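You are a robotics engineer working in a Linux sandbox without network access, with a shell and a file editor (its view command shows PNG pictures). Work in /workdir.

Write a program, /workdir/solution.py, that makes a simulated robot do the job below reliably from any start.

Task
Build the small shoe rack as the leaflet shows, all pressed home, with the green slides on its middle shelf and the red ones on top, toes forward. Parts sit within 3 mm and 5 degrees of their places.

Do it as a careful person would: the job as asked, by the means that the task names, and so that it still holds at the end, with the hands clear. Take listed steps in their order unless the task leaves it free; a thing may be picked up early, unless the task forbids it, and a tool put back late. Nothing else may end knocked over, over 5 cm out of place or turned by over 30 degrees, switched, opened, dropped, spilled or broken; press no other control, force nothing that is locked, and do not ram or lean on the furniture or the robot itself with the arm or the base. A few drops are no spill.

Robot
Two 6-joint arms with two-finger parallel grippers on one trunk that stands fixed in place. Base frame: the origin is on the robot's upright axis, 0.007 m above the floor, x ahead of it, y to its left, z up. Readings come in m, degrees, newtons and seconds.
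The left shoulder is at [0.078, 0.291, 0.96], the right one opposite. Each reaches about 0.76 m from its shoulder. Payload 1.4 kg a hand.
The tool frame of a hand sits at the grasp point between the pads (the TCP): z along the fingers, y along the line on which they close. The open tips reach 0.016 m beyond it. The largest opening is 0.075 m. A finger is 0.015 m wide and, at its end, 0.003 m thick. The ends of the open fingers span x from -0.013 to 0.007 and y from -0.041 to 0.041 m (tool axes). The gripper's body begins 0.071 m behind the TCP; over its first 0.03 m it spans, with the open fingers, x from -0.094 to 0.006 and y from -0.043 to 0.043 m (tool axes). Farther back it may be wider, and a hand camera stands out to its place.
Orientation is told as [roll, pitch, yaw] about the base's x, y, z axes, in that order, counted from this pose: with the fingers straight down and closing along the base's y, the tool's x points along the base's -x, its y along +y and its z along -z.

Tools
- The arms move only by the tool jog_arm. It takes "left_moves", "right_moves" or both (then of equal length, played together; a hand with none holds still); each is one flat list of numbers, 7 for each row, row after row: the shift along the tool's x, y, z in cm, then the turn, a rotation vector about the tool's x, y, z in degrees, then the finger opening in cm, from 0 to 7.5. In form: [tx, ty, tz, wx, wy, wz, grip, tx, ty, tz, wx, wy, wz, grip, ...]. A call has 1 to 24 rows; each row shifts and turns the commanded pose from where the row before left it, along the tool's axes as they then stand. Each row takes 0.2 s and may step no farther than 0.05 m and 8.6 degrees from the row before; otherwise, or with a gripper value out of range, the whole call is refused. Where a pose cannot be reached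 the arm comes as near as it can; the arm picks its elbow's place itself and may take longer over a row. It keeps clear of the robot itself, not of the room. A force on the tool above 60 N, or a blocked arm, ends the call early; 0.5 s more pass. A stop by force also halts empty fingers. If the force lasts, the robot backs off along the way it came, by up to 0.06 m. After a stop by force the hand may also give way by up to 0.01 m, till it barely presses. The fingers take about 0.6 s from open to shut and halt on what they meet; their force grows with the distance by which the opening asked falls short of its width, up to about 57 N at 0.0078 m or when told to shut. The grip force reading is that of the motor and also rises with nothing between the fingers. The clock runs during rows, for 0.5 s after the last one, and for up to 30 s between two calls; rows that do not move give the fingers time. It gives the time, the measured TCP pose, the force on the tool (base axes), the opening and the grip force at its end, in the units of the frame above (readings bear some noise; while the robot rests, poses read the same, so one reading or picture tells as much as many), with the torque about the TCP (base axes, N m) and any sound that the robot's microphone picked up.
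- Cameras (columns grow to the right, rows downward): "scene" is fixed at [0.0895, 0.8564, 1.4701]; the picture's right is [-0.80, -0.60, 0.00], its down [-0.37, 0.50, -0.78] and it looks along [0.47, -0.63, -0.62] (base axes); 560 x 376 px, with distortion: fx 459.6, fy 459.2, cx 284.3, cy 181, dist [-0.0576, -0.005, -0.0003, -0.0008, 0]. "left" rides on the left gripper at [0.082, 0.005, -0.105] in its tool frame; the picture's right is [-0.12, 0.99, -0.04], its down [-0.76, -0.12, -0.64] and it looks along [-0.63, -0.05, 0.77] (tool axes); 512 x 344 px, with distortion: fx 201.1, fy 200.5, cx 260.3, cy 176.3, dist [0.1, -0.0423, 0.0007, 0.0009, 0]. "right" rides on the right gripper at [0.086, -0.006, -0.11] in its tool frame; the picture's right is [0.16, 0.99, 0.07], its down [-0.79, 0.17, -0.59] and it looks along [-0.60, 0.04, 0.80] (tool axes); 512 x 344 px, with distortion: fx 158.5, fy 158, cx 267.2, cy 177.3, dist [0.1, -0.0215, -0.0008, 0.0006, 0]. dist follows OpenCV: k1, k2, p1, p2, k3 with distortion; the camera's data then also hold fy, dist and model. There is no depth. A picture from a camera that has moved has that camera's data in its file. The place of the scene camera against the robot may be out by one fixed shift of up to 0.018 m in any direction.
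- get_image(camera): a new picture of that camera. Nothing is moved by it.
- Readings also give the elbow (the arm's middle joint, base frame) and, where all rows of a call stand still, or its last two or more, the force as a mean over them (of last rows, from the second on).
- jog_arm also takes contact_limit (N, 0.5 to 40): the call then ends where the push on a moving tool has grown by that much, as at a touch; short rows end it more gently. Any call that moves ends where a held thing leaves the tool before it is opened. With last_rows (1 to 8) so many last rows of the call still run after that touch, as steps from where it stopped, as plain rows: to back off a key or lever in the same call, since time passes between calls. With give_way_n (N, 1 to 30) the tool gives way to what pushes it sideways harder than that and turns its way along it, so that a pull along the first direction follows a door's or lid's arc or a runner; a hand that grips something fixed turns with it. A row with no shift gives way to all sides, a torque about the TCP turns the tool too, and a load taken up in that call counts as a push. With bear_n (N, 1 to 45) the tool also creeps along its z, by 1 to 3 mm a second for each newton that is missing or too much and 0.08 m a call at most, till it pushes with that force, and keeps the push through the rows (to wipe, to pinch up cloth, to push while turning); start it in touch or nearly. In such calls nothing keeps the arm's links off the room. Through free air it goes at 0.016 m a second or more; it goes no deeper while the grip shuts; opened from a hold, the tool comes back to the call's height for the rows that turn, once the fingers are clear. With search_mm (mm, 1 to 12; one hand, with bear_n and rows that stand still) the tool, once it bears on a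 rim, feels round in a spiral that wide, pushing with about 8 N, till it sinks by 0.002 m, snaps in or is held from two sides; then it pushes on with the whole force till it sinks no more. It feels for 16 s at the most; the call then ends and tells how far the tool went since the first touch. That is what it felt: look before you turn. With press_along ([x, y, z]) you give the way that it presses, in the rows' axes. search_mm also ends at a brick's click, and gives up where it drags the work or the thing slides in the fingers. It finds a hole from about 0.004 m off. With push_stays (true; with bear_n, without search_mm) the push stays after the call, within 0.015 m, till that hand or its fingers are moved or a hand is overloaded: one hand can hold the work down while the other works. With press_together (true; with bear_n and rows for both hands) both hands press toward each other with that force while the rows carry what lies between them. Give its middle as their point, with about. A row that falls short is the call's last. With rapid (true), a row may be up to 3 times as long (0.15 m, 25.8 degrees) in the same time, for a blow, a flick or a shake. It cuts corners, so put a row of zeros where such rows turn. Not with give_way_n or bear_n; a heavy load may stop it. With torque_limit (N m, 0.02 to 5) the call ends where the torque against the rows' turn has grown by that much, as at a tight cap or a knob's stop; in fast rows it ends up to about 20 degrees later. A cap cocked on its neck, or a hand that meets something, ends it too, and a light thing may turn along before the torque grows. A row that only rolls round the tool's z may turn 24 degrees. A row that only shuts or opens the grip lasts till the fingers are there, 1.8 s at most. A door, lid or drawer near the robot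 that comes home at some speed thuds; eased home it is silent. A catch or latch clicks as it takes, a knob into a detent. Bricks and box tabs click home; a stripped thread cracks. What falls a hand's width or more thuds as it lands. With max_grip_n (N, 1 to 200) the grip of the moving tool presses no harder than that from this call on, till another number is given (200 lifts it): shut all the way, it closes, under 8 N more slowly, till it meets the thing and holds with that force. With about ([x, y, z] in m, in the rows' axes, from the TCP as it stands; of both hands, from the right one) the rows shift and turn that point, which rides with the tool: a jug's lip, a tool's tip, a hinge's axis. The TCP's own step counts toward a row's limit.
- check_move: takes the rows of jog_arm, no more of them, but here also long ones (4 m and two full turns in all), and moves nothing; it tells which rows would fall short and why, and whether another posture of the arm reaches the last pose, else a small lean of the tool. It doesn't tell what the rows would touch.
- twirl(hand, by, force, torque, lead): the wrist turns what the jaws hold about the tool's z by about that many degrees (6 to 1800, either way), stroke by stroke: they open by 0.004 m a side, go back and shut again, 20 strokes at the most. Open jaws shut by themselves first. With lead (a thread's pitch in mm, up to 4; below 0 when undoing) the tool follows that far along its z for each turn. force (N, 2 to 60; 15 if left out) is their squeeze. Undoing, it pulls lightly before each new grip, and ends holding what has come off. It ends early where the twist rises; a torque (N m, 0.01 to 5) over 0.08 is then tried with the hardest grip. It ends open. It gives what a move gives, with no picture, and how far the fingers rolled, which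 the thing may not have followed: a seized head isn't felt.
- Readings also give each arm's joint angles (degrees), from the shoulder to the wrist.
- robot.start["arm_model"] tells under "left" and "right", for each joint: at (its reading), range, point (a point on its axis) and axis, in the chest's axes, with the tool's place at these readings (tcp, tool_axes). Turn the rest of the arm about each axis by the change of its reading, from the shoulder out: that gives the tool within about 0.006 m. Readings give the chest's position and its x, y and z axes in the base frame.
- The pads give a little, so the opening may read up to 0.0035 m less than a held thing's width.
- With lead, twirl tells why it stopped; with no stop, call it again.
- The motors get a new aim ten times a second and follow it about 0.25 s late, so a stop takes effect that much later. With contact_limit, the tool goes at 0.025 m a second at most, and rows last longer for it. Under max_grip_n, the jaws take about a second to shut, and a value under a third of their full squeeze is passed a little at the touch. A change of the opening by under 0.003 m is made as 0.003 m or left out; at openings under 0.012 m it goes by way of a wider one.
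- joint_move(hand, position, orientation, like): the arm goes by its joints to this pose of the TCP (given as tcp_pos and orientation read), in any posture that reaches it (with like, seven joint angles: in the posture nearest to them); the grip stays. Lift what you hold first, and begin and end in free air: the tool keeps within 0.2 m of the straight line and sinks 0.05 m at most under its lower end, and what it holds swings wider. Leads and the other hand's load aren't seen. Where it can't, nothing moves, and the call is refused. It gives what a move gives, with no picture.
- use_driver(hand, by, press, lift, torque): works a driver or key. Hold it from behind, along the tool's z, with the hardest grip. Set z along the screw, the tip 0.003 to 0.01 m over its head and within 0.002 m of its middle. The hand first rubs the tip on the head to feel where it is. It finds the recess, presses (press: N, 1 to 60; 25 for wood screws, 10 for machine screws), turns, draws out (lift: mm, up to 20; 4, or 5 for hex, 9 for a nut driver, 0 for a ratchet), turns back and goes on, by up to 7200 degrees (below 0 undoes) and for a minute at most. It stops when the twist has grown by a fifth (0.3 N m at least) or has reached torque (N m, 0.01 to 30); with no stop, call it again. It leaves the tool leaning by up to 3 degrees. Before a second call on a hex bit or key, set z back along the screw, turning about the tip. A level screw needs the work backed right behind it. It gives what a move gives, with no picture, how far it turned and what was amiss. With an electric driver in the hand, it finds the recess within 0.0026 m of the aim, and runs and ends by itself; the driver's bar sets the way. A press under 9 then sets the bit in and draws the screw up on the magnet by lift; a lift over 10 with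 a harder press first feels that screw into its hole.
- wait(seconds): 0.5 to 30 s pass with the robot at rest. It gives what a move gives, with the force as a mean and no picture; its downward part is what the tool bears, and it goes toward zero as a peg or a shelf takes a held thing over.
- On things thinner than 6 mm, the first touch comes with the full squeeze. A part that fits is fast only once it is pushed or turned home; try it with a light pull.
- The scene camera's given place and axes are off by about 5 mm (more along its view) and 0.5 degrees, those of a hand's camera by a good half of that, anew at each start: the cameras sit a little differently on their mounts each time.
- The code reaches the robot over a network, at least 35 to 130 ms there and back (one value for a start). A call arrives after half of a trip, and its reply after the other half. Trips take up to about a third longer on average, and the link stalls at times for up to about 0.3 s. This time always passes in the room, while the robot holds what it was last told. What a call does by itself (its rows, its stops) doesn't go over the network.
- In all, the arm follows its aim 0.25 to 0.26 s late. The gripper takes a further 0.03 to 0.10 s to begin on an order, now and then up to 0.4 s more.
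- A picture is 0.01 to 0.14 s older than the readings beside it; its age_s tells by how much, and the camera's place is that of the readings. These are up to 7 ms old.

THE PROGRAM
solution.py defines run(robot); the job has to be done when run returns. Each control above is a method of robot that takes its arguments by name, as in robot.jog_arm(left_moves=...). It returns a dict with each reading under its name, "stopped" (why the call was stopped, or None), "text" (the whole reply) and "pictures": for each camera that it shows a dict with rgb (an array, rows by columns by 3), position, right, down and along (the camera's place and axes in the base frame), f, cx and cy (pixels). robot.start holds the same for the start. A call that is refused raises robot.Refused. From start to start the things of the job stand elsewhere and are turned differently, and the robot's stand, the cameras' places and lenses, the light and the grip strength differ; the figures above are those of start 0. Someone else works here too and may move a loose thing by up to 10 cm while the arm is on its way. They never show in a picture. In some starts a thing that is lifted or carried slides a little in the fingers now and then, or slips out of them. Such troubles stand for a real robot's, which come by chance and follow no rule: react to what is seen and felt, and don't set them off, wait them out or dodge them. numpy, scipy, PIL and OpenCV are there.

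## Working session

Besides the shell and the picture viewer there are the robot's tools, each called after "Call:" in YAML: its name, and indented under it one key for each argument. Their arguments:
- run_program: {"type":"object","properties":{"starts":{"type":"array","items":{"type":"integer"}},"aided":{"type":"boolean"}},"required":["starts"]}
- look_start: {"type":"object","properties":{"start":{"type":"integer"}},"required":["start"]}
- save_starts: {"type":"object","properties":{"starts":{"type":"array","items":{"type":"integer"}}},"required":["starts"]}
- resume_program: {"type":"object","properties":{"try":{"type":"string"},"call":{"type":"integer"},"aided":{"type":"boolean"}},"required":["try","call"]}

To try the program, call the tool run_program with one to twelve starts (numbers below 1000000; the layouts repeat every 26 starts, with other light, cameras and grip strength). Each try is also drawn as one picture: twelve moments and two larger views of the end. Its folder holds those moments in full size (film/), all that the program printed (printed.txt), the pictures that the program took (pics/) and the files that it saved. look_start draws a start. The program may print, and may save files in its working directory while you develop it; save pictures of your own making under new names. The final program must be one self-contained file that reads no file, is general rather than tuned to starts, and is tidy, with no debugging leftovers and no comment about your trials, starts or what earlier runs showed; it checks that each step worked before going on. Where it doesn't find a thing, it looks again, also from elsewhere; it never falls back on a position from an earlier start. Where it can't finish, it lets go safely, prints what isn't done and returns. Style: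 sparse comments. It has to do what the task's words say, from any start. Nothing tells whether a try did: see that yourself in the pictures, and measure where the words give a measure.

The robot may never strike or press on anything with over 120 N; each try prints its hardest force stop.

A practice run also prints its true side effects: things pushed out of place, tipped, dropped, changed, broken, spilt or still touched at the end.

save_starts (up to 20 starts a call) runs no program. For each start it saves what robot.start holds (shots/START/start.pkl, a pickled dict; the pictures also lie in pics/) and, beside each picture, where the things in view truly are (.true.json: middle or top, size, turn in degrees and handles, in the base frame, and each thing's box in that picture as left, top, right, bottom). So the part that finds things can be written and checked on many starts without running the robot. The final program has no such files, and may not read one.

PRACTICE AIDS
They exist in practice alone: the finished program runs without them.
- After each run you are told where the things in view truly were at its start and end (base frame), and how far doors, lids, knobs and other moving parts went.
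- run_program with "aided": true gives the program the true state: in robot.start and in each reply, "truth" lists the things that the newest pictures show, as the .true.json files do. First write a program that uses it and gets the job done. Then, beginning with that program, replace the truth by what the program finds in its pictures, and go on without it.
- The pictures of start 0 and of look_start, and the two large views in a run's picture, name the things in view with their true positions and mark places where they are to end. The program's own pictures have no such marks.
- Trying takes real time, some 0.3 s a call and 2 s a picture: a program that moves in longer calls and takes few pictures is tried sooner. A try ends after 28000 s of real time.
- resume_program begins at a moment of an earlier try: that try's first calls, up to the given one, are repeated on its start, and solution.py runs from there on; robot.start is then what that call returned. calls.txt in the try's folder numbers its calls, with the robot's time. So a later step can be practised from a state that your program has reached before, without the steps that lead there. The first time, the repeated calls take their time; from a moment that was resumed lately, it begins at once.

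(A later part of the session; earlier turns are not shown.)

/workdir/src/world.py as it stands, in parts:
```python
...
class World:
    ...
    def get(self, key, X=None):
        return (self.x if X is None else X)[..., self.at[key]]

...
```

```bash
cd /workdir && cat src/arms.py; ls runs/053_start223 | tail -3; ls runs/053_start201 | tail -3
```

```text
# ---------------------------------------------------------------- moving the arms

OPEN = 0.075
ASLANT = -tool_axes(*combinations(range(0, 360, 15), (30, 60, 75)))[..., 2]
PARKED = {"left": pose(tool_axes(40, 28), (0.22, 0.43, 1.05)), "right": pose(tool_axes(0, 28), (0.26, -0.31, 1.05))}
RAISED = {hand: pose(tool_axes(5 * side, 72), (0.3, 0.32 * side, 1.28)) for hand, side in SIDE.items()}


class Trouble(Exception):
    """A step didn't go as it should."""


class Arms:
    """Moves the soft, sticky arms so that the hands truly get where they should."""

    STICKING = np.array([0.1, 0.3, 0.15, 0.6, 0.45, 0.4])
    SCATTER = np.array([0.1, 0.15, 0.25, 0.25, 0.2, 0.2])

    def __init__(self, robot, world):
        self.robot, self.world = robot, world
        self.aim = dict(world.q)
        self.opening = {hand: min(world.width[hand], OPEN) for hand in SIDE}
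        self.droop = {hand: np.zeros(6) for hand in SIDE}
        self.force = {hand: np.zeros(3) for hand in SIDE}
        self.snaps, self.stopped, self.reply, self.adrift = 0, None, robot.start, set(SIDE)

    def note(self, reply):
        self.reply = reply
        self.world.read(reply)
        self.force = {hand: np.array(reply[hand + "_contact_force"]) for hand in SIDE}
        self.snaps += sum(line.count("snap") for line in reply["text"].split("\n") if "heard" in line)
        self.stopped = reply["stopped"] or ("out of reach" if "out of reach" in reply["text"] else None)

    def anchor(self, hand):
        """Makes the commanded pose, from which the rows count and which a stop changes, that of the aim."""
        T = forward(hand, self.aim[hand])[0]
        turn = Rotation.from_matrix(T[:3, :3] @ DOWN_TOOL).as_euler("xyz", degrees=True)
        with contextlib.suppress(self.robot.Refused):
            self.note(self.robot.joint_move(hand=hand, position=T[:3, 3].tolist(), orientation=turn.tolist(),
                                            like=list(self.reply[hand + "_joint angles"])))
            if not self.stopped:
                self.adrift.remove(hand)

    def send(self, paths, pressing=False, **options):
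        """Runs the hands' aims through lists of joint angles, a row for each, and lets the arms come to rest."""
        for hand in self.adrift & set(paths):
            self.anchor(hand)
        longest = max(len(path) for path in paths.values()) + 2
        for first in range(0, longest, 24):
            moves, aims = {}, {}
            for hand, path in paths.items():
                q = np.asarray(path)[np.minimum(np.arange(first, min(first + 24, longest)), len(path) - 1)]
                T = forward(hand, np.vstack([self.aim[hand], q]))[0]
                steps = untwist(inv(T[:-1]) @ T[1:])
                rows = np.c_[100 * steps[:, :3], np.degrees(steps[:, 3:]), np.full(len(q), 100 * self.opening[hand])]
                moves[hand + "_moves"], aims[hand] = rows.ravel().tolist(), q[-1]
            try:
                reply = self.robot.jog_arm(**moves, **options)
            except self.robot.Refused as refusal:
                raise Trouble(f"a move was refused: {refusal}")
            self.aim.update(aims)
            self.note(reply)
            if self.stopped:
                self.adrift = set(SIDE)
                self.aim.update({hand: self.world.q[hand] for hand in paths})
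                if pressing:
                    return
                raise Trouble(f"a move ended early: {self.stopped}")

    def paced(self, hand, path, stride):
        """Rows along a path of joint angles, at most stride apart, easing in and out."""
        path = np.vstack([self.aim[hand], path])
        path = np.vstack([np.linspace(a, b, 2 + int(np.abs(b - a).max()))[1:] for a, b in zip(path, path[1:])])
        path = np.vstack([self.aim[hand], path])
        T = forward(hand, path)[0]
        far, turn = gap(T[:-1], T[1:])
        run = np.r_[0, np.cumsum(np.maximum(far / stride, turn / min(8.2, 250 * stride)) + 1e-9)]
        n = int(np.ceil(run[-1] + (1 if run[-1] > 2 else 0)))
        pace = np.r_[0.5, np.ones(n - 2), 0.5] if n > 3 else np.ones(n)
        at = np.cumsum(pace) / pace.sum() * run[-1]
        return np.stack([np.interp(at, run, joint) for joint in path.T], 1)

    def lead(self, hand, change):
        """How far the aims must lie beyond the joints to move them by this change."""
        return self.droop[hand] + self.STICKING * np.clip(change / 0.1, -1, 1)

    def learn(self, hand, change):
        miss = self.aim[hand] - self.world.q[hand] - self.lead(hand, change)
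        self.droop[hand] += np.clip(miss, -0.8, 0.8) * 0.5 * (np.abs(change) > 0.3)

    def relax(self, hand):
        """Takes the pull off the joints, so that they stay put."""
        self.send({hand: self.paced(hand, [self.world.q[hand] + self.droop[hand]], 0.02)})

    def grip(self, hand, opening, force=200):
        self.opening[hand] = opening
        self.send({hand: [self.aim[hand]]}, max_grip_n=force)

    def joints(self, hand, goal):
        q, room = self.world.joints_for(hand, goal)
        if np.min(room) < 0:
            raise Trouble("a pose is out of reach")
        return q

    def glide(self, hand, goal, stride=0.015):
        """A straight move."""
        here, q = self.world.hand(hand), self.world.q[hand]
        path = self.joints(hand, blend(here, goal, np.linspace(0, 1, 2 + int(gap(here, goal)[0] / 0.01))[1:]))
        leads = self.lead(hand, np.diff(np.vstack([q, path]), axis=0))
        self.send({hand: self.paced(hand, np.vstack([q + leads[0], path + leads]), stride)})

    def approach(self, hand, goal, back, again=False):
        """Draws back and comes to the goal with each joint running one way, so that the last miss can be taken off."""
        q, off = self.joints(hand, np.array([goal, shift(*back) @ goal]))
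        if again:
            aim, way, reached = self.approached
            aim = aim + (q - reached) - 0.4 * np.clip(q - reached, -self.SCATTER, self.SCATTER)
        else:
            way = np.where(q > off, 1, -1)
            aim = q + self.lead(hand, way)
        swing = np.maximum(2 * self.STICKING + 2 * self.SCATTER - np.abs(q - off), 0)
        self.send({hand: self.paced(hand, [self.world.q[hand] + off - q, aim + off - q - way * swing, aim + off - q, aim], 0.004)})
        self.approached = aim, way, self.world.q[hand]
        self.learn(hand, way)

    def sink(self, hand, depth):
        """Goes on straight down after an approach."""
        here = self.world.hand(hand)
        change = self.joints(hand, shift(z=-depth) @ here) - self.world.q[hand]
        self.send({hand: self.paced(hand, [self.aim[hand] + change], 0.003)})

    def press(self, points, most):
        """Hands bear straight down on their points, harder and harder, till something snaps or an aim leads a joint by most."""
        rest = {hand: self.world.q[hand] for hand in points}
        trim = {hand: np.zeros(6) for hand in points}
        for force in (8, 16, 23, 29, 34, 39, 44):
            paths, spent = {}, []
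            for hand, q in rest.items():
                lead = trim[hand] + force * 0.7 ** (len(points) - 1) * yielding(hand, q, points[hand])
                share = min(most / np.abs(lead).max(), 1)
                paths[hand] = self.paced(hand, [np.clip(q + share * lead, JOINT_LOW, JOINT_HIGH)], 0.012)
                spent.append(share < 1)
            if self.snaps:
                break
            self.send(paths, pressing=True)
            sunk = max((forward(hand, q)[0] - forward(hand, self.world.q[hand])[0])[2, 3] for hand, q in rest.items())
            if all(spent) or self.stopped or sunk > 0.014 + 0.0006 * force:
                break
            for hand, q in rest.items():
                trim[hand][3:] += 0.7 * (q - self.world.q[hand])[3:]
        for pressing in (True, False):
            if pressing or self.stopped:
                self.send({hand: self.paced(hand, [q], 0.025) for hand, q in rest.items()}, pressing)

    def room(self, hand, q, obstacles, width=None):
        """Clearance of the arm and what it holds, at each of a stack of joint angles."""
        world, held = self.world, self.world.held(hand)
        centres, radii = world.balls(hand, q, width)
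        load = apply(world.hand(hand, q=q), apply(world.relative(held, hand), held.shape.points * world.size) if held else FINGER_GAP)
        centres, radii = np.concatenate([load, centres], -2), np.r_[np.zeros(load.shape[-2]), radii]
        own = self_distance(centres[..., HAND_BALLS, :], radii[HAND_BALLS], centres[..., UPPER_ARM_BALLS, :])
        return np.min([2 * own, clearance(centres, radii, *obstacles[0]), ball_distance(centres, radii, *obstacles[1]) - 0.015], 0)

    def standoff(self, hand, T, least, ways=None):
        """The nearest pose, at least so far off T along one of the ways, that has free air round it."""
        world, steps = self.world, np.arange(17)
        poses = pose(T[:3, :3], T[:3, 3] + np.atleast_2d(way_off(T) if ways is None else ways)[:, None] * steps[:, None] / 100)
        q, room = world.joints_for(hand, poses)
        width = max(self.opening[hand], world.width[hand])
        clear, passage = (self.room(hand, q, world.obstacles(hand, [world.held(hand)], solid), width) for solid in (True, False))
        cut_off = np.minimum.accumulate(passage, 1) < min(passage[0, 0], 0) - (0.008 if len(poses) == 1 else 0.001)
        beyond_reach = (np.minimum.accumulate(room, 1) < 1) & (steps > 0)
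        merit = np.minimum(clear, 0.02) + np.minimum(steps - 100 * least, 0) - 0.5 * cut_off - 99 * beyond_reach - steps / 1e6
        return poses.reshape(-1, 4, 4)[merit.argmax()]

    def way_out(self, hand):
        """A pose in free air that the empty hand gets to, turning as it goes, with the least touching."""
        world = self.world
        moves = world.rng.normal([0, 0, -0.025, 0, 0, 0], spread([35, 12, 25], [6, 15, 6]), (2000, 1, 6))
        poses = world.hand(hand) @ twist(moves * np.linspace(0.1, 1, 10)[:, None])
        q, room = world.joints_for(hand, poses)
        keep = np.argsort(-np.minimum(room, 1).min(1))[:400]
        obstacles = world.obstacles(hand, solid=False)
        touch = clearance(*world.balls(hand, q[keep]), *obstacles[0]).min(1, initial=0.003)
        return poses[keep[np.argmax(4 * touch + np.minimum(self.room(hand, q[keep, -1], obstacles), 0.02))], -1]

    def back_off(self, hand, least, way=None):
        world, held = self.world, self.world.held(hand)
        self.glide(hand, self.standoff(hand, world.hand(hand), least, ASLANT if held and world.roofed(held) else way))
        for _ in range(2):
            if not held and clearance(apply(world.hand(hand), FINGER_GAP), 0, *world.boxes(solid=False), 0) < 0.003:
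                log("way out")
                self.glide(hand, self.way_out(hand), 0.008)

    def vias(self, hand, start, goal, scatter):
        """Postures strewn round the straight way, mostly above it."""
        rng, n = self.world.rng, int(400 * scatter)
        poses = forward(hand, start + rng.choice([0, 0, 0.3, 0.5, 0.7, 1, 1], (n, 1)) * (goal - start))[0]
        size = rng.uniform(0.1, scatter, (n, 1))
        poses[:, :3, 3] += size * rng.normal([-0.04, 0, 0.07], 0.06, (n, 3))
        outward = rz(bearing(hand, poses[:, :3, 3]))[..., 1] * rng.normal(-0.1, 0.2, (n, 1))
        poses[:, :3, :3] = rot(size * (outward + rng.normal(0, 0.3, (n, 1)) * UP)) @ poses[:, :3, :3]
        q, room = inverse(hand, poses)
        return q[room > 5]

    def route(self, hand, goal):
        """Corners of a path in joint angles that keeps clear of everything."""
        world, start = self.world, self.world.q[hand]
        obstacles = world.obstacles(hand, [world.held(hand)])
        width = max(world.width[hand], self.opening[hand])
        A, B = forward(hand, np.array([start, goal]))[0]
        ends = self.room(hand, np.array([start, goal]), obstacles, width) - 0.003

        def shortfall(q):
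            T = forward(hand, q)[0]
            needed = np.minimum(np.minimum(ends[0] + 0.25 * gap(T, A)[0], ends[1] + 0.25 * gap(T, B)[0]), 0.022)
            return needed - self.room(hand, q, obstacles, width)

        @functools.cache
        def blocked(a, b):
            return shortfall(np.linspace(a, b, 3 + int(np.abs(np.subtract(a, b)).max() / 2.5))).max()

        for scatter, allowed in ((1.6, 0), (4, 0), (4, 0.006), (1.6, 0.012), (4, 0.012)):
            vias = self.vias(hand, start, goal, scatter)
            nodes = np.vstack([start, goal, vias[shortfall(vias) < allowed][:int(60 * scatter)]])
            far = effort(nodes[:, None] - nodes) + 10 * (1 - np.eye(len(nodes)))
            nodes = [tuple(node) for node in nodes]
            for i, j in zip(*np.unravel_index(np.argsort(far[0][:, None] + far + far[1], None), far.shape)):
                if all(blocked(nodes[a], nodes[b]) <= allowed for a, b in ((0, i), (j, 1), (i, j))):
                    return [nodes[k] for k in dict.fromkeys([0, i, j, 1])]
        raise Trouble("no clear way for the arm")

    def travel(self, hand, goal, check=None):
        """Goes by a clear way. With a check, it does so in legs and ends, telling False, where the check fails."""
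        corners = np.array(self.route(hand, self.joints(hand, goal)))
        change = corners[-1] - corners[-2]
        corners[-1] += self.lead(hand, change)
        rows = self.paced(hand, corners[1:], 0.01)
        for leg in np.array_split(rows, 1 + len(rows) // 24 if check else 1):
            self.send({hand: self.paced(hand, leg, 0.035 if check else 0.045)})
            if check and not check():
                return False
        self.learn(hand, change)
        return True

    def park(self, hand):
        carried = self.world.held(OTHER[hand])
        goal = (RAISED if carried and carried.shape is SHELF else PARKED)[hand]
        if gap(self.world.hand(hand), goal)[0] > 0.03:
            self.opening[hand] = OPEN
            self.travel(hand, goal)
v450.pkl
v451.pkl
v452.pkl
v410.pkl
v411.pkl
v412.pkl
```

```bash
cd /workdir && cat src/eyes.py src/hunt.py
```

```text
# ---------------------------------------------------------------- finding things

# Places to look round from (for the left hand, mirrored for the right): x, y, z, heading, tilt.
LOOKOUTS = [(0.36, 0.37, 1.05, -8, 24), (0.40, 0.17, 1.08, -28, 32), (0.33, 0.20, 1.03, 25, 12), (0.50, 0.30, 1.03, -60, 38),
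            (0.24, 0.42, 1.02, 0, 2), (0.54, 0.36, 1.05, 10, 36)]


def lookout(hand, n):
    x, y, z, heading, tilt = LOOKOUTS[n]
    return pose(tool_axes(SIDE[hand] * heading, tilt), (x, SIDE[hand] * y, z))


def lying(thing):
    """How a thing lies on the work."""
    if thing.shape is TUBE:
        return pose(ry(90), (-TUBE_LENGTH / 2, 0, TUBE_RADIUS))
    return shift(z=SHELF_HEIGHT if thing.shape is SHELF else 0.0)


class Eyes:
    def __init__(self, robot, world, arms):
        self.robot, self.world, self.arms = robot, world, arms
        self.gauged, self.first_views = {"scene"}, []

    def view(self, camera):
        return self.world.view(camera, self.robot.get_image(camera=camera)["pictures"][camera])

    def tour(self):
        """Pictures of all cameras, with the free hands at one lookout after another."""
        world, arms = self.world, self.arms
        for n in range(len(LOOKOUTS)):
            for hand in SIDE:
                q = world.joints_for(hand, lookout(hand, n))[0]
                outmost = max((SIDE[hand] * world.place(thing)[1, 3] for thing in world.known()), default=1)
                risky = n > 2 and world.ground is None and LOOKOUTS[n][1] > outmost + 0.08  # a wall may stand beyond the things
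                if not risky and not world.held(hand) and arms.room(hand, q, world.obstacles(hand), OPEN) > 0.04:
                    arms.opening[hand] = OPEN
                    with contextlib.suppress(Trouble):
                        arms.travel(hand, lookout(hand, n))
            yield [self.view(camera) for camera in ("scene", *SIDE)]

    def survey(self):
        """Finds all things and, from the shelves' patterns, the errors of arms and cameras."""
        world = self.world
        colours = {camera: {} for camera in world.lens}

        def scan(view):
            self.first_views.append((view, world.q.get(view.camera)))
            for shelf in set(world.shelves) & self.scan(view):
                colours[view.camera][shelf] = np.median(colour_of(view, shelf, shelf.fit), 0)

        for hand in SIDE:
            world.see_fingers(world.lens[hand])
            world.mask_hand(world.lens[hand])
        scan(world.lens["scene"])
        for n, views in enumerate(self.tour()):
            for view in views:
                scan(view)
            compared = [seen for seen in colours.values() if len(seen) == 3]
            if n >= 2 and compared and len(world.known()) == len(world.things) and all(colours[hand] for hand in SIDE):
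                break
        else:
            missing = {thing.name for thing in world.things if not thing.placed()}
            raise Trouble("not found: " + (", ".join(missing) or "a clear view of the shelves"))
        tone = {shelf: sum(seen[shelf] for seen in compared) for shelf in world.shelves}
        blue = min(tone, key=lambda shelf: tone[shelf] @ [1, -1])
        world.shelves = [blue] + sorted(set(tone) - {blue}, key=lambda shelf: tone[shelf] @ [1, 0.5])
        for shelf, colour in zip(world.shelves, ("blue", "cream", "pink")):
            shelf.name, shelf.colour = colour + " shelf", colour
        world.rest(blue, lying(blue), True)
        world.mark_out()

    def review(self):
        """Looks round till every thing has been seen again, where it was or elsewhere."""
        world, seen, sightings = self.world, set(), []
        for thing in world.known():
            if thing.root() is thing:
                world.stir(thing, 3, 2)
        for views in self.tour():
            for view in views:
                shown = self.scan(view, seen | {thing.root() for thing in seen})
                seen |= {thing for thing in shown if world.vagueness(thing) < 0.003}
                sightings.append(Sighting(world, view, world.camera(view.camera)))
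            if all(thing in seen or thing.done or thing.parent in (*SIDE, world.block) for thing in world.things):
                break
        for slide in (slide for slide in world.slides if slide.placed() and slide.parent is None):
            T = world.place(slide)
            top = world.top(T[:3, 3] + 0.01 * UP)
            if abs(T[2, 3] - top) < 0.006 and tilt_of(T) < 7:
                world.rest(slide, shift(z=(top - world.floor) / world.size), False)
        for tube in world.fallen():
            self.hunt(tube, sightings)

    def hunt(self, tube, sightings):
        """Takes a closer look at where a fallen tube seems to lie, till that place stands the test."""
        world, middle = self.world, np.zeros(3)
        old = [Sighting(world, view, world.camera(view.camera, q=q)) for view, q in self.first_views]
        for _ in range(5):
            tube.T = None
            T, merit = TubeHunt(world, old, sightings).best()
            spots = apply(T, np.outer([0, 0.5, 1], TUBE_LENGTH * world.size * UP))
            log("hunt", merit, spots[1], tilt_of(T))
            if merit < 0.15:
                return
            world.put(tube, None, T, spread(0.5, 0.5))
            world.loosen(tube, spread([2, 2, 4], 2), pose(T[:3, :3], spots[1]))
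            if length(spots[1] - middle) < 0.02:
                return
            middle = spots[1]
            shelf = min(filter(Thing.placed, world.shelves), key=lambda shelf: length(world.place(shelf)[:3, 3] - middle))
            for hand in (hand for hand in SIDE if not world.held(hand)):
                with contextlib.suppress(Trouble):
                    self.watch(hand, [shelf, tube], spots)
                    view = self.view(hand)
                    world.locate(view, shelf)
                    sightings += 2 * [Sighting(world, view, world.camera(hand))]
                    self.arms.park(hand)

    def scan(self, view, sure=()):
        """The things that a picture shows; those that aren't where they were are looked for all over it."""
        world, seen = self.world, set()
        fits = {shelf: shelf.placed() and world.match(view, shelf) for shelf in world.shelves}
        for shelf in sorted((s for s in fits if fits[s]), key=lambda s: -fits[s].count * fits[s].share ** 4):
            if world.locate(view, shelf):
                seen.add(shelf)
                self.gauged.add(view.camera)
        if view.camera not in self.gauged and any(shelf.placed() for shelf in world.shelves):
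            return seen
        for thing in world.things:
            if thing in seen or thing.shape is TUBE and (thing.done or thing.parent in (None, world.block)):
                continue
            found = world.locate(view, thing) if thing.placed() else False
            if found is False and thing.parent not in SIDE and not thing.done and thing not in sure:
                found = thing.shape is not TUBE and world.search(view, thing, self.ways(thing))
            if found:
                seen.add(thing)
        return seen

    def ways(self, thing):
        """How a thing may lie. Once the job has begun, a slide may have fallen on a shelf."""
        world, heights = self.world, {0.0}
        if thing.shape is SLIDE and world.ground is not None:
            heights |= {SHELF_HEIGHT + n * STOREY * shelf.done for n, shelf in enumerate(world.shelves)}
        return [shift(z=height) @ lying(thing) for height in sorted(heights)]

    def look(self, cameras, things, wary=False):
        """Takes new pictures and returns the things that they show. If wary, what is held is expected to have slipped."""
        world, seen, denied, sound = self.world, set(), set(), set()
        views = [self.view(camera) for camera in cameras]
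        for thing in world.known():
            if thing.root() is thing:
                world.stir(thing, 0.3, 0.3 if thing.parent in SIDE else 0.15)
        anchors = [shelf for shelf in world.shelves if shelf.parent not in SIDE]
        slipping = [thing for thing in things if wary and thing.parent in SIDE]
        for group in (anchors, [thing for thing in things if thing not in anchors + slipping]):
            for view, thing in itertools.product(views, group):
                found = world.locate(view, thing) if thing.placed() else None
                if found:
                    seen |= {thing, thing.root()}
                    sound.add(view)
                elif found is False:
                    denied.add((view, thing))
            for view, thing in list(denied):
                if view not in sound and view.camera in SIDE and thing in seen and world.regauge(view, thing):
                    denied.remove((view, thing))
                    sound.add(view)
        for thing in things:
            doubted = thing in slipping or any((view, thing) in denied for view in views)
            if doubted and (thing.root() not in seen or thing.parent in SIDE or thing.shape is SLIDE):
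                if self.follow(thing, sorted(views, key=lambda view: (view, thing) not in denied)):
                    seen |= {thing, thing.root()}
            if thing in slipping and thing in seen and thing.shape is TUBE and world.see_foot(views, thing):
                self.follow(thing, views)
        return seen

    def follow(self, thing, views):
        """Looks ever farther round a thing's place, and keeps the place on which the pictures agree best."""
        world, root, held = self.world, thing.root(), thing.parent in SIDE
        before = world.snapshot(root)
        best = 0, before
        trials = [(0, 0, 0), (3, 2, 0), (8, 8, 0)]
        if held:
            trials = [(2, 2.5, 0), (6, 8, 0), (10, 20, 0)] + [(6, 8, swing) for swing in world.swings(thing) if thing.shape is not SHELF]
        for n, (mm, deg, swing) in enumerate(trials):
            root.T = pose(ry(swing)) @ root.T
            world.stir(root, mm, deg)
            fits = [world.locate(view, thing) and thing.fit for view in views]
            merit = 0.85 ** min(n, 3) * sum(0.5 if fit is None else fit and fit.share ** 4 for fit in fits)
            if any(fit and fit.share > 0.8 * bool(swing) for fit in fits) and merit > best[0]:
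                best = merit, world.snapshot(root)
            world.restore(root, before)
            if False not in fits and all(fit.share > 0.8 * held for fit in fits if fit):
                break
        world.restore(root, best[1])
        return best[0] > 0

    def confirm(self, cameras, things):
        seen = self.look(cameras, things, True)
        for thing in things:
            if thing.root() not in seen:
                raise Trouble(f"the {thing.name} isn't seen where it should be")

    def sight(self, camera, poses, thing, focus):
        """Information on a thing's pose about the focus that a camera would get from each of the poses."""
        world, lens = self.world, self.world.lens[camera]
        P = apply(world.place(thing), thing.shape.marks * world.size)
        ray = P - poses[:, None, :3, 3]
        eyes = np.repeat(poses[:, :3, 3], len(P), 0)
        shown = lens.shows(apply(inv(poses), P))[1]
        shown &= ~hidden(eyes, eyes + ray.reshape(-1, 3), *world.screens(camera, [thing])).reshape(shown.shape)
        weight = shown * (lens.f[0] / np.maximum(length(ray), 0.15) / 0.2) ** 2 / len(P)
        if thing.shape is SHELF:
            weight *= np.clip(-3 * unit(ray)[..., 2] - 0.5, 0.02, 1) ** 2
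        weight *= np.clip(5 * shown.mean(1, keepdims=True) - 1.5, 0, 1)
        across = np.eye(3) - unit(ray)[..., None] * unit(ray)[..., None, :]
        J = point_motion(P - focus)
        return np.einsum("pia,np,npij,pjb->nab", J, weight, across, J, optimize=True)

    def insight(self, camera, poses, things, focus):
        """The same for how two things stand to each other; what a thing is fitted to tells about it, too."""
        doubt = 0
        for thing in things:
            info = np.diag(spread(30, 3) ** -2) + self.sight(camera, poses, thing, focus)
            if thing.root() is not thing:
                info += 0.3 * self.sight(camera, poses, thing.root(), focus)
            doubt = doubt + inv(info)
        return inv(doubt)

    def vantage(self, hand, things, spots):
        """A pose from which this hand's camera best helps the others to see how two things meet at the spots."""
        world, focus, n = self.world, spots.mean(0), 4000
        heading, tilt, roll, far = world.rng.uniform([-150, 15, -70, 0.13], [150, 100, 70, 0.45], (n, 4)).T
        axes = tool_axes(heading, tilt) @ rz(roll + 90)
        cameras = pose(axes @ rot(world.rng.normal([0.1, 0, 0], [0.25, 0.35, 0], (n, 3))), focus - far[:, None] * axes[..., 2])
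        poses = cameras @ inv(world.on_hand(hand))
        q, room = world.joints_for(hand, poses)
        keep = np.flatnonzero(room > 8)
        keep = keep[self.arms.room(hand, q[keep], world.obstacles(hand), OPEN) > 0.035][:300]
        if not len(keep):
            return None
        info = self.insight(hand, cameras[keep], things, focus)
        for camera in world.lens:
            info += 0.3 * self.insight(camera, world.camera(camera)[None], things, focus)
        J = point_motion(spots - focus) * [[1], [1], [0.5]]
        error = np.sqrt(np.einsum("pia,nab,pib->n", J, inv(info), J) / len(spots))
        return poses[keep[np.argmin(error * (1 + length(q[keep] - world.q[hand]) / 600))]]

    def watch(self, hand, things, spots):
        vantage = self.vantage(hand, things, spots)
        if vantage is not None:
            self.arms.opening[hand] = OPEN
            self.arms.travel(hand, vantage)


class Sighting:
    """A picture made ready to look for a tube in. Its colours are red over green, blue over green and brightness, less the mat's."""

    TONE, TONE_RANGE, NOT_MAT = np.float32([[0.25, -0.05, 0.3], [0.55, 0.9, 1.2], [18, -5, 13]])
    ACROSS = np.float32([-1.4, -0.6, 0, 0.6, 1.4])[:, None, None, None]

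    def __init__(self, world, view, camera):
        self.view, self.eye, self.T = copy.deepcopy(view), camera[:3, 3], np.float32(inv(camera))
        self.view.cover([apply(self.T, world.outline(tube)) for tube in world.tubes if tube.parent], 1)
        self.radius = np.float32(TUBE_RADIUS * world.size)
        self.screens = world.screens(view.camera, world.fallen())
        mat = world.ground_spots(400)
        uv, shown = view.shows(apply(self.T, mat))
        shown &= ~hidden(self.eye, mat, *self.screens)
        self.image = np.log(view.soft + 10) @ np.float32([[3, 0, 0], [-3, -3, 1], [0, 3, 0]])
        self.image -= np.median(sample(self.image, uv[shown | ~shown.any()]), 0)

    def signs(self, P, careful):
        """For rows of points along tubes, the outer two beyond the ends: how plainly an even bar shows there, if they are in view."""
        C = apply(self.T, P)
        uv, shown = self.view.shows(C)
        aside = self.view.project(C + unit(np.cross(C[:, :1], C[:, -1:])) * self.radius)[0] - uv
        colour = sample(self.image, uv + self.ACROSS * aside)
        body = colour[:, :, 1:-1]
        sides = np.sqrt(np.tanh(length(body[[1, 3]] - body[[0, 4]]) / 0.25).prod(0))
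        uneven = np.square(np.diff(body[1:4], axis=2, append=body[1:4, :, -3:-2])).sum((0, 3)) / 0.3 ** 2
        unlike = length((body[2] - self.TONE) / self.TONE_RANGE) ** 4 + np.exp(np.minimum(3 - body[2] @ self.NOT_MAT, 9))
        tips = np.tanh(length(colour[2][:, [0, -1]] - body[2][:, [0, -1]]) / 0.25)
        if careful:
            shown &= ~hidden(self.eye, P.reshape(-1, 3), *self.screens).reshape(shown.shape)
        weight = shown * (0.4 if self.view.camera == "scene" else 1.0)
        return weight * np.c_[tips[:, 0], sides / (1 + uneven + unlike), tips[:, 1]], weight


class TubeHunt:
    """Finds a fallen tube: a bar that new pictures show and old ones don't. A guess is the tube's two ends."""

    ALONG = np.r_[-0.07, np.linspace(0.06, 0.94, 8), 1.07][:, None]

    def __init__(self, world, old, new):
        self.world, self.old, self.new, self.long = world, old, new, TUBE_LENGTH * world.size

    def points(self, ends):
        return np.float32(ends[:, :1] + self.ALONG * (ends[:, 1:] - ends[:, :1]))

    def merit(self, sightings, ends, careful):
        P = self.points(ends.reshape(-1, 2, 3))
        total, count = sum(np.array(sighting.signs(P, careful)) for sighting in sightings)
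        signs = (total + np.r_[0.7, [0.1] * 8, 0.7]) / (count + 1.5)
        return (signs[:, 1:-1].mean(1) * (0.2 + np.sqrt(signs[:, 0] * signs[:, -1]))).reshape(ends.shape[:-2])

    def guesses(self, n=12000):
        """Tubes strewn round block and rack, lying or standing on what is under them, and one in each hole of the block."""
        world, rng = self.world, self.world.rng
        middles = rng.normal((world.place(world.block) + world.place(world.shelves[0]))[:3, 3] / 2, [0.12, 0.16, 0], (n, 3))
        middles[:, 2] += rng.choice([0.06, 0.2], n)
        ways, arms = rz(rng.uniform(0, 180, n))[..., 0], np.linspace(0.04, 0.5, 7) * self.long
        near, far = (world.top(middles[:, None] + side * arms[:, None] * ways[:, None]) for side in (-1, 1))
        slopes = (far[:, None] - near[..., None]) / (arms + arms[:, None])
        heights = (near[..., None] + slopes * arms[:, None]).reshape(n, -1)
        middles[:, 2] = heights.max(1) + TUBE_RADIUS
        ways[:, 2] = slopes.reshape(n, -1)[np.arange(n), heights.argmax(1)]
        feet = np.vstack([middles[::6] - TUBE_RADIUS * UP, apply(world.place(world.block), BLOCK_HOLES * world.size)])
        ends = np.vstack([self.spanning(middles[:, None], ways[:, None]), np.stack([feet, feet + self.long * UP], 1)])
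        return ends[self.possible(ends)]

    def possible(self, ends):
        """Whether guesses are borne, keep out of things and fences, and aren't just the rim of a shelf."""
        world, P = self.world, self.points(ends)[:, 1:-1]
        air = P[..., 2] - world.top(P + 0.04 * UP)
        fit = np.where(np.ptp(ends[..., 2], axis=1) > 0.02, air.min(1) < 0.03, np.maximum(air[:, :5].min(1), air[:, 3:].min(1)) < 0.018)
        fit &= (clearance(P[:, 2:-2], 0.003, *world.boxes((), False), 0) > 0) & (clearance(P, 0.01, *world.boxes(world.things), 0) > 0)
        for shelf in filter(Thing.placed, world.shelves):
            local = apply(inv(world.place(shelf)), P[:, 1:-1])
            fit &= np.hypot((np.abs(local[..., :2]) - SHELF_HALF * world.size).max(-1) + 0.004, local[..., 2]).max(1) > 0.015
        return fit

    def spanning(self, middles, ways):
        return middles + unit(ways) * [[-self.long / 2], [self.long / 2]]

    def round_about(self, ends, step, n):
        rng, ends = self.world.rng, ends[:, None]
        way = unit(np.diff(ends, axis=2))
        moves = rng.normal(size=(len(ends), n, 2, 3)) + rng.normal(0, 3, (len(ends), n, 1, 1)) * way
        tries = np.concatenate([ends, ends + step * moves * (1 - way ** 2 * UP)], 1)
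        return self.spanning(tries.mean(2, keepdims=True), np.diff(tries, axis=2))

    def staleness(self, ends, step, n):
        """How much of a guess's merit the old pictures have, too; that doesn't speak against a tube in the block."""
        outside = box_distance(apply(inv(self.world.place(self.world.block)), ends), BLOCK.boxes[0] * self.world.size).min(1) > 0
        leaning = np.abs(ends[:, 0, 2] - ends[:, 1, 2]) < 0.95 * self.long
        return 0.7 * (outside | leaning) * self.merit(self.old, self.round_about(ends, step, n), False).max(1)

    def best(self):
        """The likeliest pose and its merit."""
        batches = [self.guesses() for _ in range(12)]
        ends = np.vstack([batch[np.argsort(-self.merit(self.new, batch, False))[:100]] for batch in batches])
        merits = self.merit(self.new, ends, True) - self.staleness(ends, 0.001, 5)
        for keep, step in ((120, 0.004), (60, 0.003), (30, 0.002), (12, 0.001)):
            tries = self.round_about(ends[np.argsort(-merits)[:keep]], step, 60)
            merits = self.merit(self.new, tries, keep <= 30)
            ends = tries[np.arange(keep), merits.argmax(1)]
            merits = merits.max(1) * self.possible(ends) - self.staleness(ends, 0.002, 60)
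        foot, top = ends[merits.argmax()]
        x, y, z = unit(top - foot)
        return pose(rz(np.degrees(np.arctan2(y, x))) @ ry(np.degrees(np.arctan2(np.hypot(x, y), z))), foot), merits.max()
```

```bash
cd /workdir && sed -n 783,792p runs/053_start223/calls.txt | cut -c1-200; python - <<'E'
import pickle
for n in (397,399,400,402,404,407,409):
    d=pickle.load(open(f'runs/053_start223/v{n:03d}.pkl','rb'))
    print(n,[k for k in d.keys()] if n==397 else '', d.get('width'), [ (t['name'],t['centre']) for t in d['truth'] if 'red' in t['name']])
E
grep -h "left the tool" runs/0[45]*/log.txt | grep ROBOT | wc -l; for f in $(grep -l "left the tool" runs/0[45]*/log.txt); do echo $f; grep -A6 "ROBOT.*left the tool" $f | grep -v "  view" | cut -c1-110 | grep -v ROBOT | head -5; done | head -80
```

```text
783 1006.9 s get_image
784 1009.7 s jog_arm
785 1010.5 s joint_move
786 1011.6 s jog_arm
787 1012.4 s joint_move
788 1013.5 s jog_arm
789 1013.6 s get_image
790 1013.7 s get_image
791 1013.7 s get_image
792 1017.1 s jog_arm
397 ['cam', 'pic', 'state', 'truth', 't', 'call'] None [('small red slide', [0.537, 0.091, 1.037]), ('small red slide', [0.394, -0.157, 0.989])]
399  None [('small red slide', [0.537, 0.091, 1.037]), ('small red slide', [0.527, -0.089, 0.766])]
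400  None [('small red slide', [0.537, 0.091, 1.037]), ('small red slide', [0.527, -0.089, 0.766])]
402  None [('small red slide', [0.537, 0.091, 1.037]), ('small red slide', [0.527, -0.089, 0.766])]
404  None [('small red slide', [0.537, 0.091, 1.037]), ('small red slide', [0.527, -0.089, 0.766])]
407  None [('small red slide', [0.537, 0.091, 1.037]), ('small red slide', [0.527, -0.089, 0.766])]
409  None [('small red slide', [0.537, 0.091, 1.037]), ('small red slide', [0.527, -0.089, 0.766])]
17
runs/042_start34/log.txt
[  815 #606] > put_down left
[  818 #609] slip [-0. -0. -0.] [-0.  0.  0.]
runs/042_start38/log.txt
[ 2091 #895] TROUBLE a move ended early: stopped in row 6 (left hand): the held thing left the tool; the comma
[ 2091 #895] > draw_back
[ 2091 #895] > release left
[ 2098 #901] > review
--
runs/043_start29/log.txt
[  739 #590] > review
[  739 #593] > put_down left 
runs/043_start38/log.txt
[ 1084 #807] TROUBLE a move ended early: stopped in row 6 (left hand): the held thing left the tool; the comma
[ 1084 #807] > draw_back
[ 1088 #811] > review
runs/044_start53/log.txt
[  262 #191] TROUBLE a move ended early: stopped in row 7 (left hand): the held thing left the tool; the comma
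[  262 #191] > draw_back
[  262 #191] > release left
[  270 #197] > review
runs/044_start60/log.txt
[  716 #571] TROUBLE a move ended early: stopped in row 5 (left hand): the held thing left the tool; the comma
[  716 #571] > draw_back
[  720 #575] > review
runs/046_start160/log.txt
[ 1142 #854] TROUBLE a move ended early: stopped in row 6 (right hand): the held thing left the tool; the comm
[ 1142 #854] > draw_back
[ 1144 #856] > release right
[ 1149 #860] > review
runs/046_start164/log.txt
[ 1008 #821] TROUBLE a move ended early: stopped in row 9 (right hand): the held thing left the tool; the comm
[ 1008 #821] > draw_back
[ 1010 #823] > release right
[ 1015 #827] > review
runs/046_start55/log.txt
[  511 #383] TROUBLE a move ended early: stopped in row 7 (right hand): the held thing left the tool; the comm
[  511 #383] > draw_back
[  513 #385] > release right
[  518 #389] > review
runs/047_start170/log.txt
[  969 #761] TROUBLE a move ended early: stopped in row 6 (left hand): the held thing left the tool; the comma
[  969 #761] > draw_back
[  972 #765] > review
runs/048_start181/log.txt
[ 1082 #806] TROUBLE a move ended early: stopped in row 9 (right hand): the held thing left the tool; the comm
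[ 1082 #806] > draw_back
[ 1084 #808] > release right
[ 1090 #812] > review
--
runs/049_start186/log.txt
[  288 #207] TROUBLE a move ended early: stopped in row 5 (right hand): the held thing left the tool; the comm
[  288 #207] > draw_back
[  290 #209] > release right
[  296 #213] > review
runs/049_start187/log.txt
[  900 #699] TROUBLE a move ended early: stopped in row 9 (left hand): the held thing left the tool; the comma
[  900 #699] > draw_back
[  904 #703] > review
runs/053_start196/log.txt
[ 1164 #900] TROUBLE a move ended early: stopped in row 10 (right hand): the held thing left the tool; the com
[ 1164 #900] > draw_back
[ 1166 #902] > release right
[ 1171 #906] > review
runs/053_start223/log.txt
[ 1010 #784] TROUBLE a move ended early: stopped in row 7 (left hand): the held thing left the tool; the comma
[ 1010 #784] > draw_back
[ 1014 #788] > review
```

```bash
cd /workdir && for r in 042_start34 043_start29 043_start38 044_start60 047_start170 049_start187 048_start181; do echo == $r; grep -v "  view\|CHECK" runs/$r/log.txt | grep -A9 "ROBOT.*left the tool" | cut -c1-75,130-170 ; done | head -90
```

```text
== 042_start34
[  815 #605] ROBOT stopped in row 8 (left hand): the held thing left the to
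[  815 #606] > put_down left
[  818 #609] slip [-0. -0. -0.] [-0.  0.  0.]
[  824 #609] ROBOT stopped in row 24 (left hand): the arm was blocked (handmeasured one []
== 043_start29
[  737 #587] ROBOT stopped in row 1 (left hand): the held thing left the to
[  739 #590] > review
[  739 #593] > put_down left 
[  745 #596] slip [-0. -0. -0.] [ 0. -0.  0.]
[  748 #597] > release left
[  753 #600] > take left green slide4 tilt 25
[  762 #604] TROUBLE the green slide has moved
[  762 #604] > draw_back
[  765 #606] > review
[  768 #610] > take left green slide4 tilt 15
== 043_start38
[ 1084 #806] ROBOT stopped in row 6 (left hand): the held thing left the to
[ 1084 #807] TROUBLE a move ended early: stopped in row 6 (left hand): the e measured one
[ 1084 #807] > draw_back
[ 1088 #811] > review
[ 1093 #816] > put_down left 
[ 1097 #818] slip [-0. -0. -0.] [ 0. -0.  0.]
[ 1100 #819] > release left
[ 1110 #823] > take right red slide7 tilt 45
[ 1116 #826] TROUBLE the red slide has moved
[ 1116 #826] > draw_back
== 044_start60
[  716 #570] ROBOT stopped in row 5 (left hand): the held thing left the to
[  716 #571] TROUBLE a move ended early: stopped in row 5 (left hand): the e measured one
[  716 #571] > draw_back
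[  720 #575] > review
[  728 #582] slip [-0.  0. -0.] [ 0.  0. -0.]
[  731 #584] slip [ 0.  0. -0.] [ 0.  0. -0.]
[  731 #584] > watch right  
[  734 #588] TROUBLE the red slide isn't seen where it should be
[  734 #588] > draw_back
[  734 #588] > release left
== 047_start170
[  969 #760] ROBOT stopped in row 6 (left hand): the held thing left the to
[  969 #761] TROUBLE a move ended early: stopped in row 6 (left hand): the e measured one
[  969 #761] > draw_back
[  972 #765] > review
[  977 #770] > put_down left 
[  983 #773] slip [-0.  0.  0.] [ 0. -0. -0.]
[  985 #774] > release left
[  996 #778] > take right red slide6 tilt 45
[ 1002 #781] TROUBLE the red slide isn't seen where it should be
[ 1002 #781] > draw_back
== 049_start187
[  900 #698] ROBOT stopped in row 9 (left hand): the held thing left the to: thud']
[  900 #699] TROUBLE a move ended early: stopped in row 9 (left hand): the e measured one
[  900 #699] > draw_back
[  904 #703] > review
[  912 #711] slip [ 0.  0. -0.] [0. 0. 0.]
[  912 #711] > watch right  
[  916 #715] TROUBLE the red slide isn't seen where it should be
[  916 #715] > draw_back
[  916 #715] > release left
[  922 #719] > review
== 048_start181
[ 1082 #805] ROBOT stopped in row 9 (right hand): the held thing left the t
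[ 1082 #806] TROUBLE a move ended early: stopped in row 9 (right hand): thehe measured one
[ 1082 #806] > draw_back
[ 1084 #808] > release right
[ 1090 #812] > review
[ 1101 #817] > take right red slide7 tilt 15
[ 1108 #826] grip miss [-1.5 -0.4  1.7] [-0.14 -0.13  0.23] nudge 0.0 75.0
[ 1112 #828] width 0.0481 0.05660547029340734
[ 1114 #829] > put_down right 
[ 1119 #832] slip [ 0.4 -0.1 -0.7] [-0.17 -0.28 -0.94]
--
[ 1164 #851] ROBOT stopped in row 7 (left hand): the held thing left the to
[ 1164 #852] TROUBLE a move ended early: stopped in row 7 (left hand): the e measured one
[ 1164 #852] > draw_back
[ 1170 #856] > review
[ 1177 #863] slip [-0.  0.  0.] [ 0. -0.  0.]
[ 1180 #866] slip [ 0.  0. -0.] [-0.  0. -0.]
[ 1183 #869] slip [ 0.  0. -0.] [-0.  0. -0.]
[ 1183 #869] > watch right  
[ 1189 #873] TROUBLE the red slide isn't seen where it should be
[ 1189 #873] > draw_back
```

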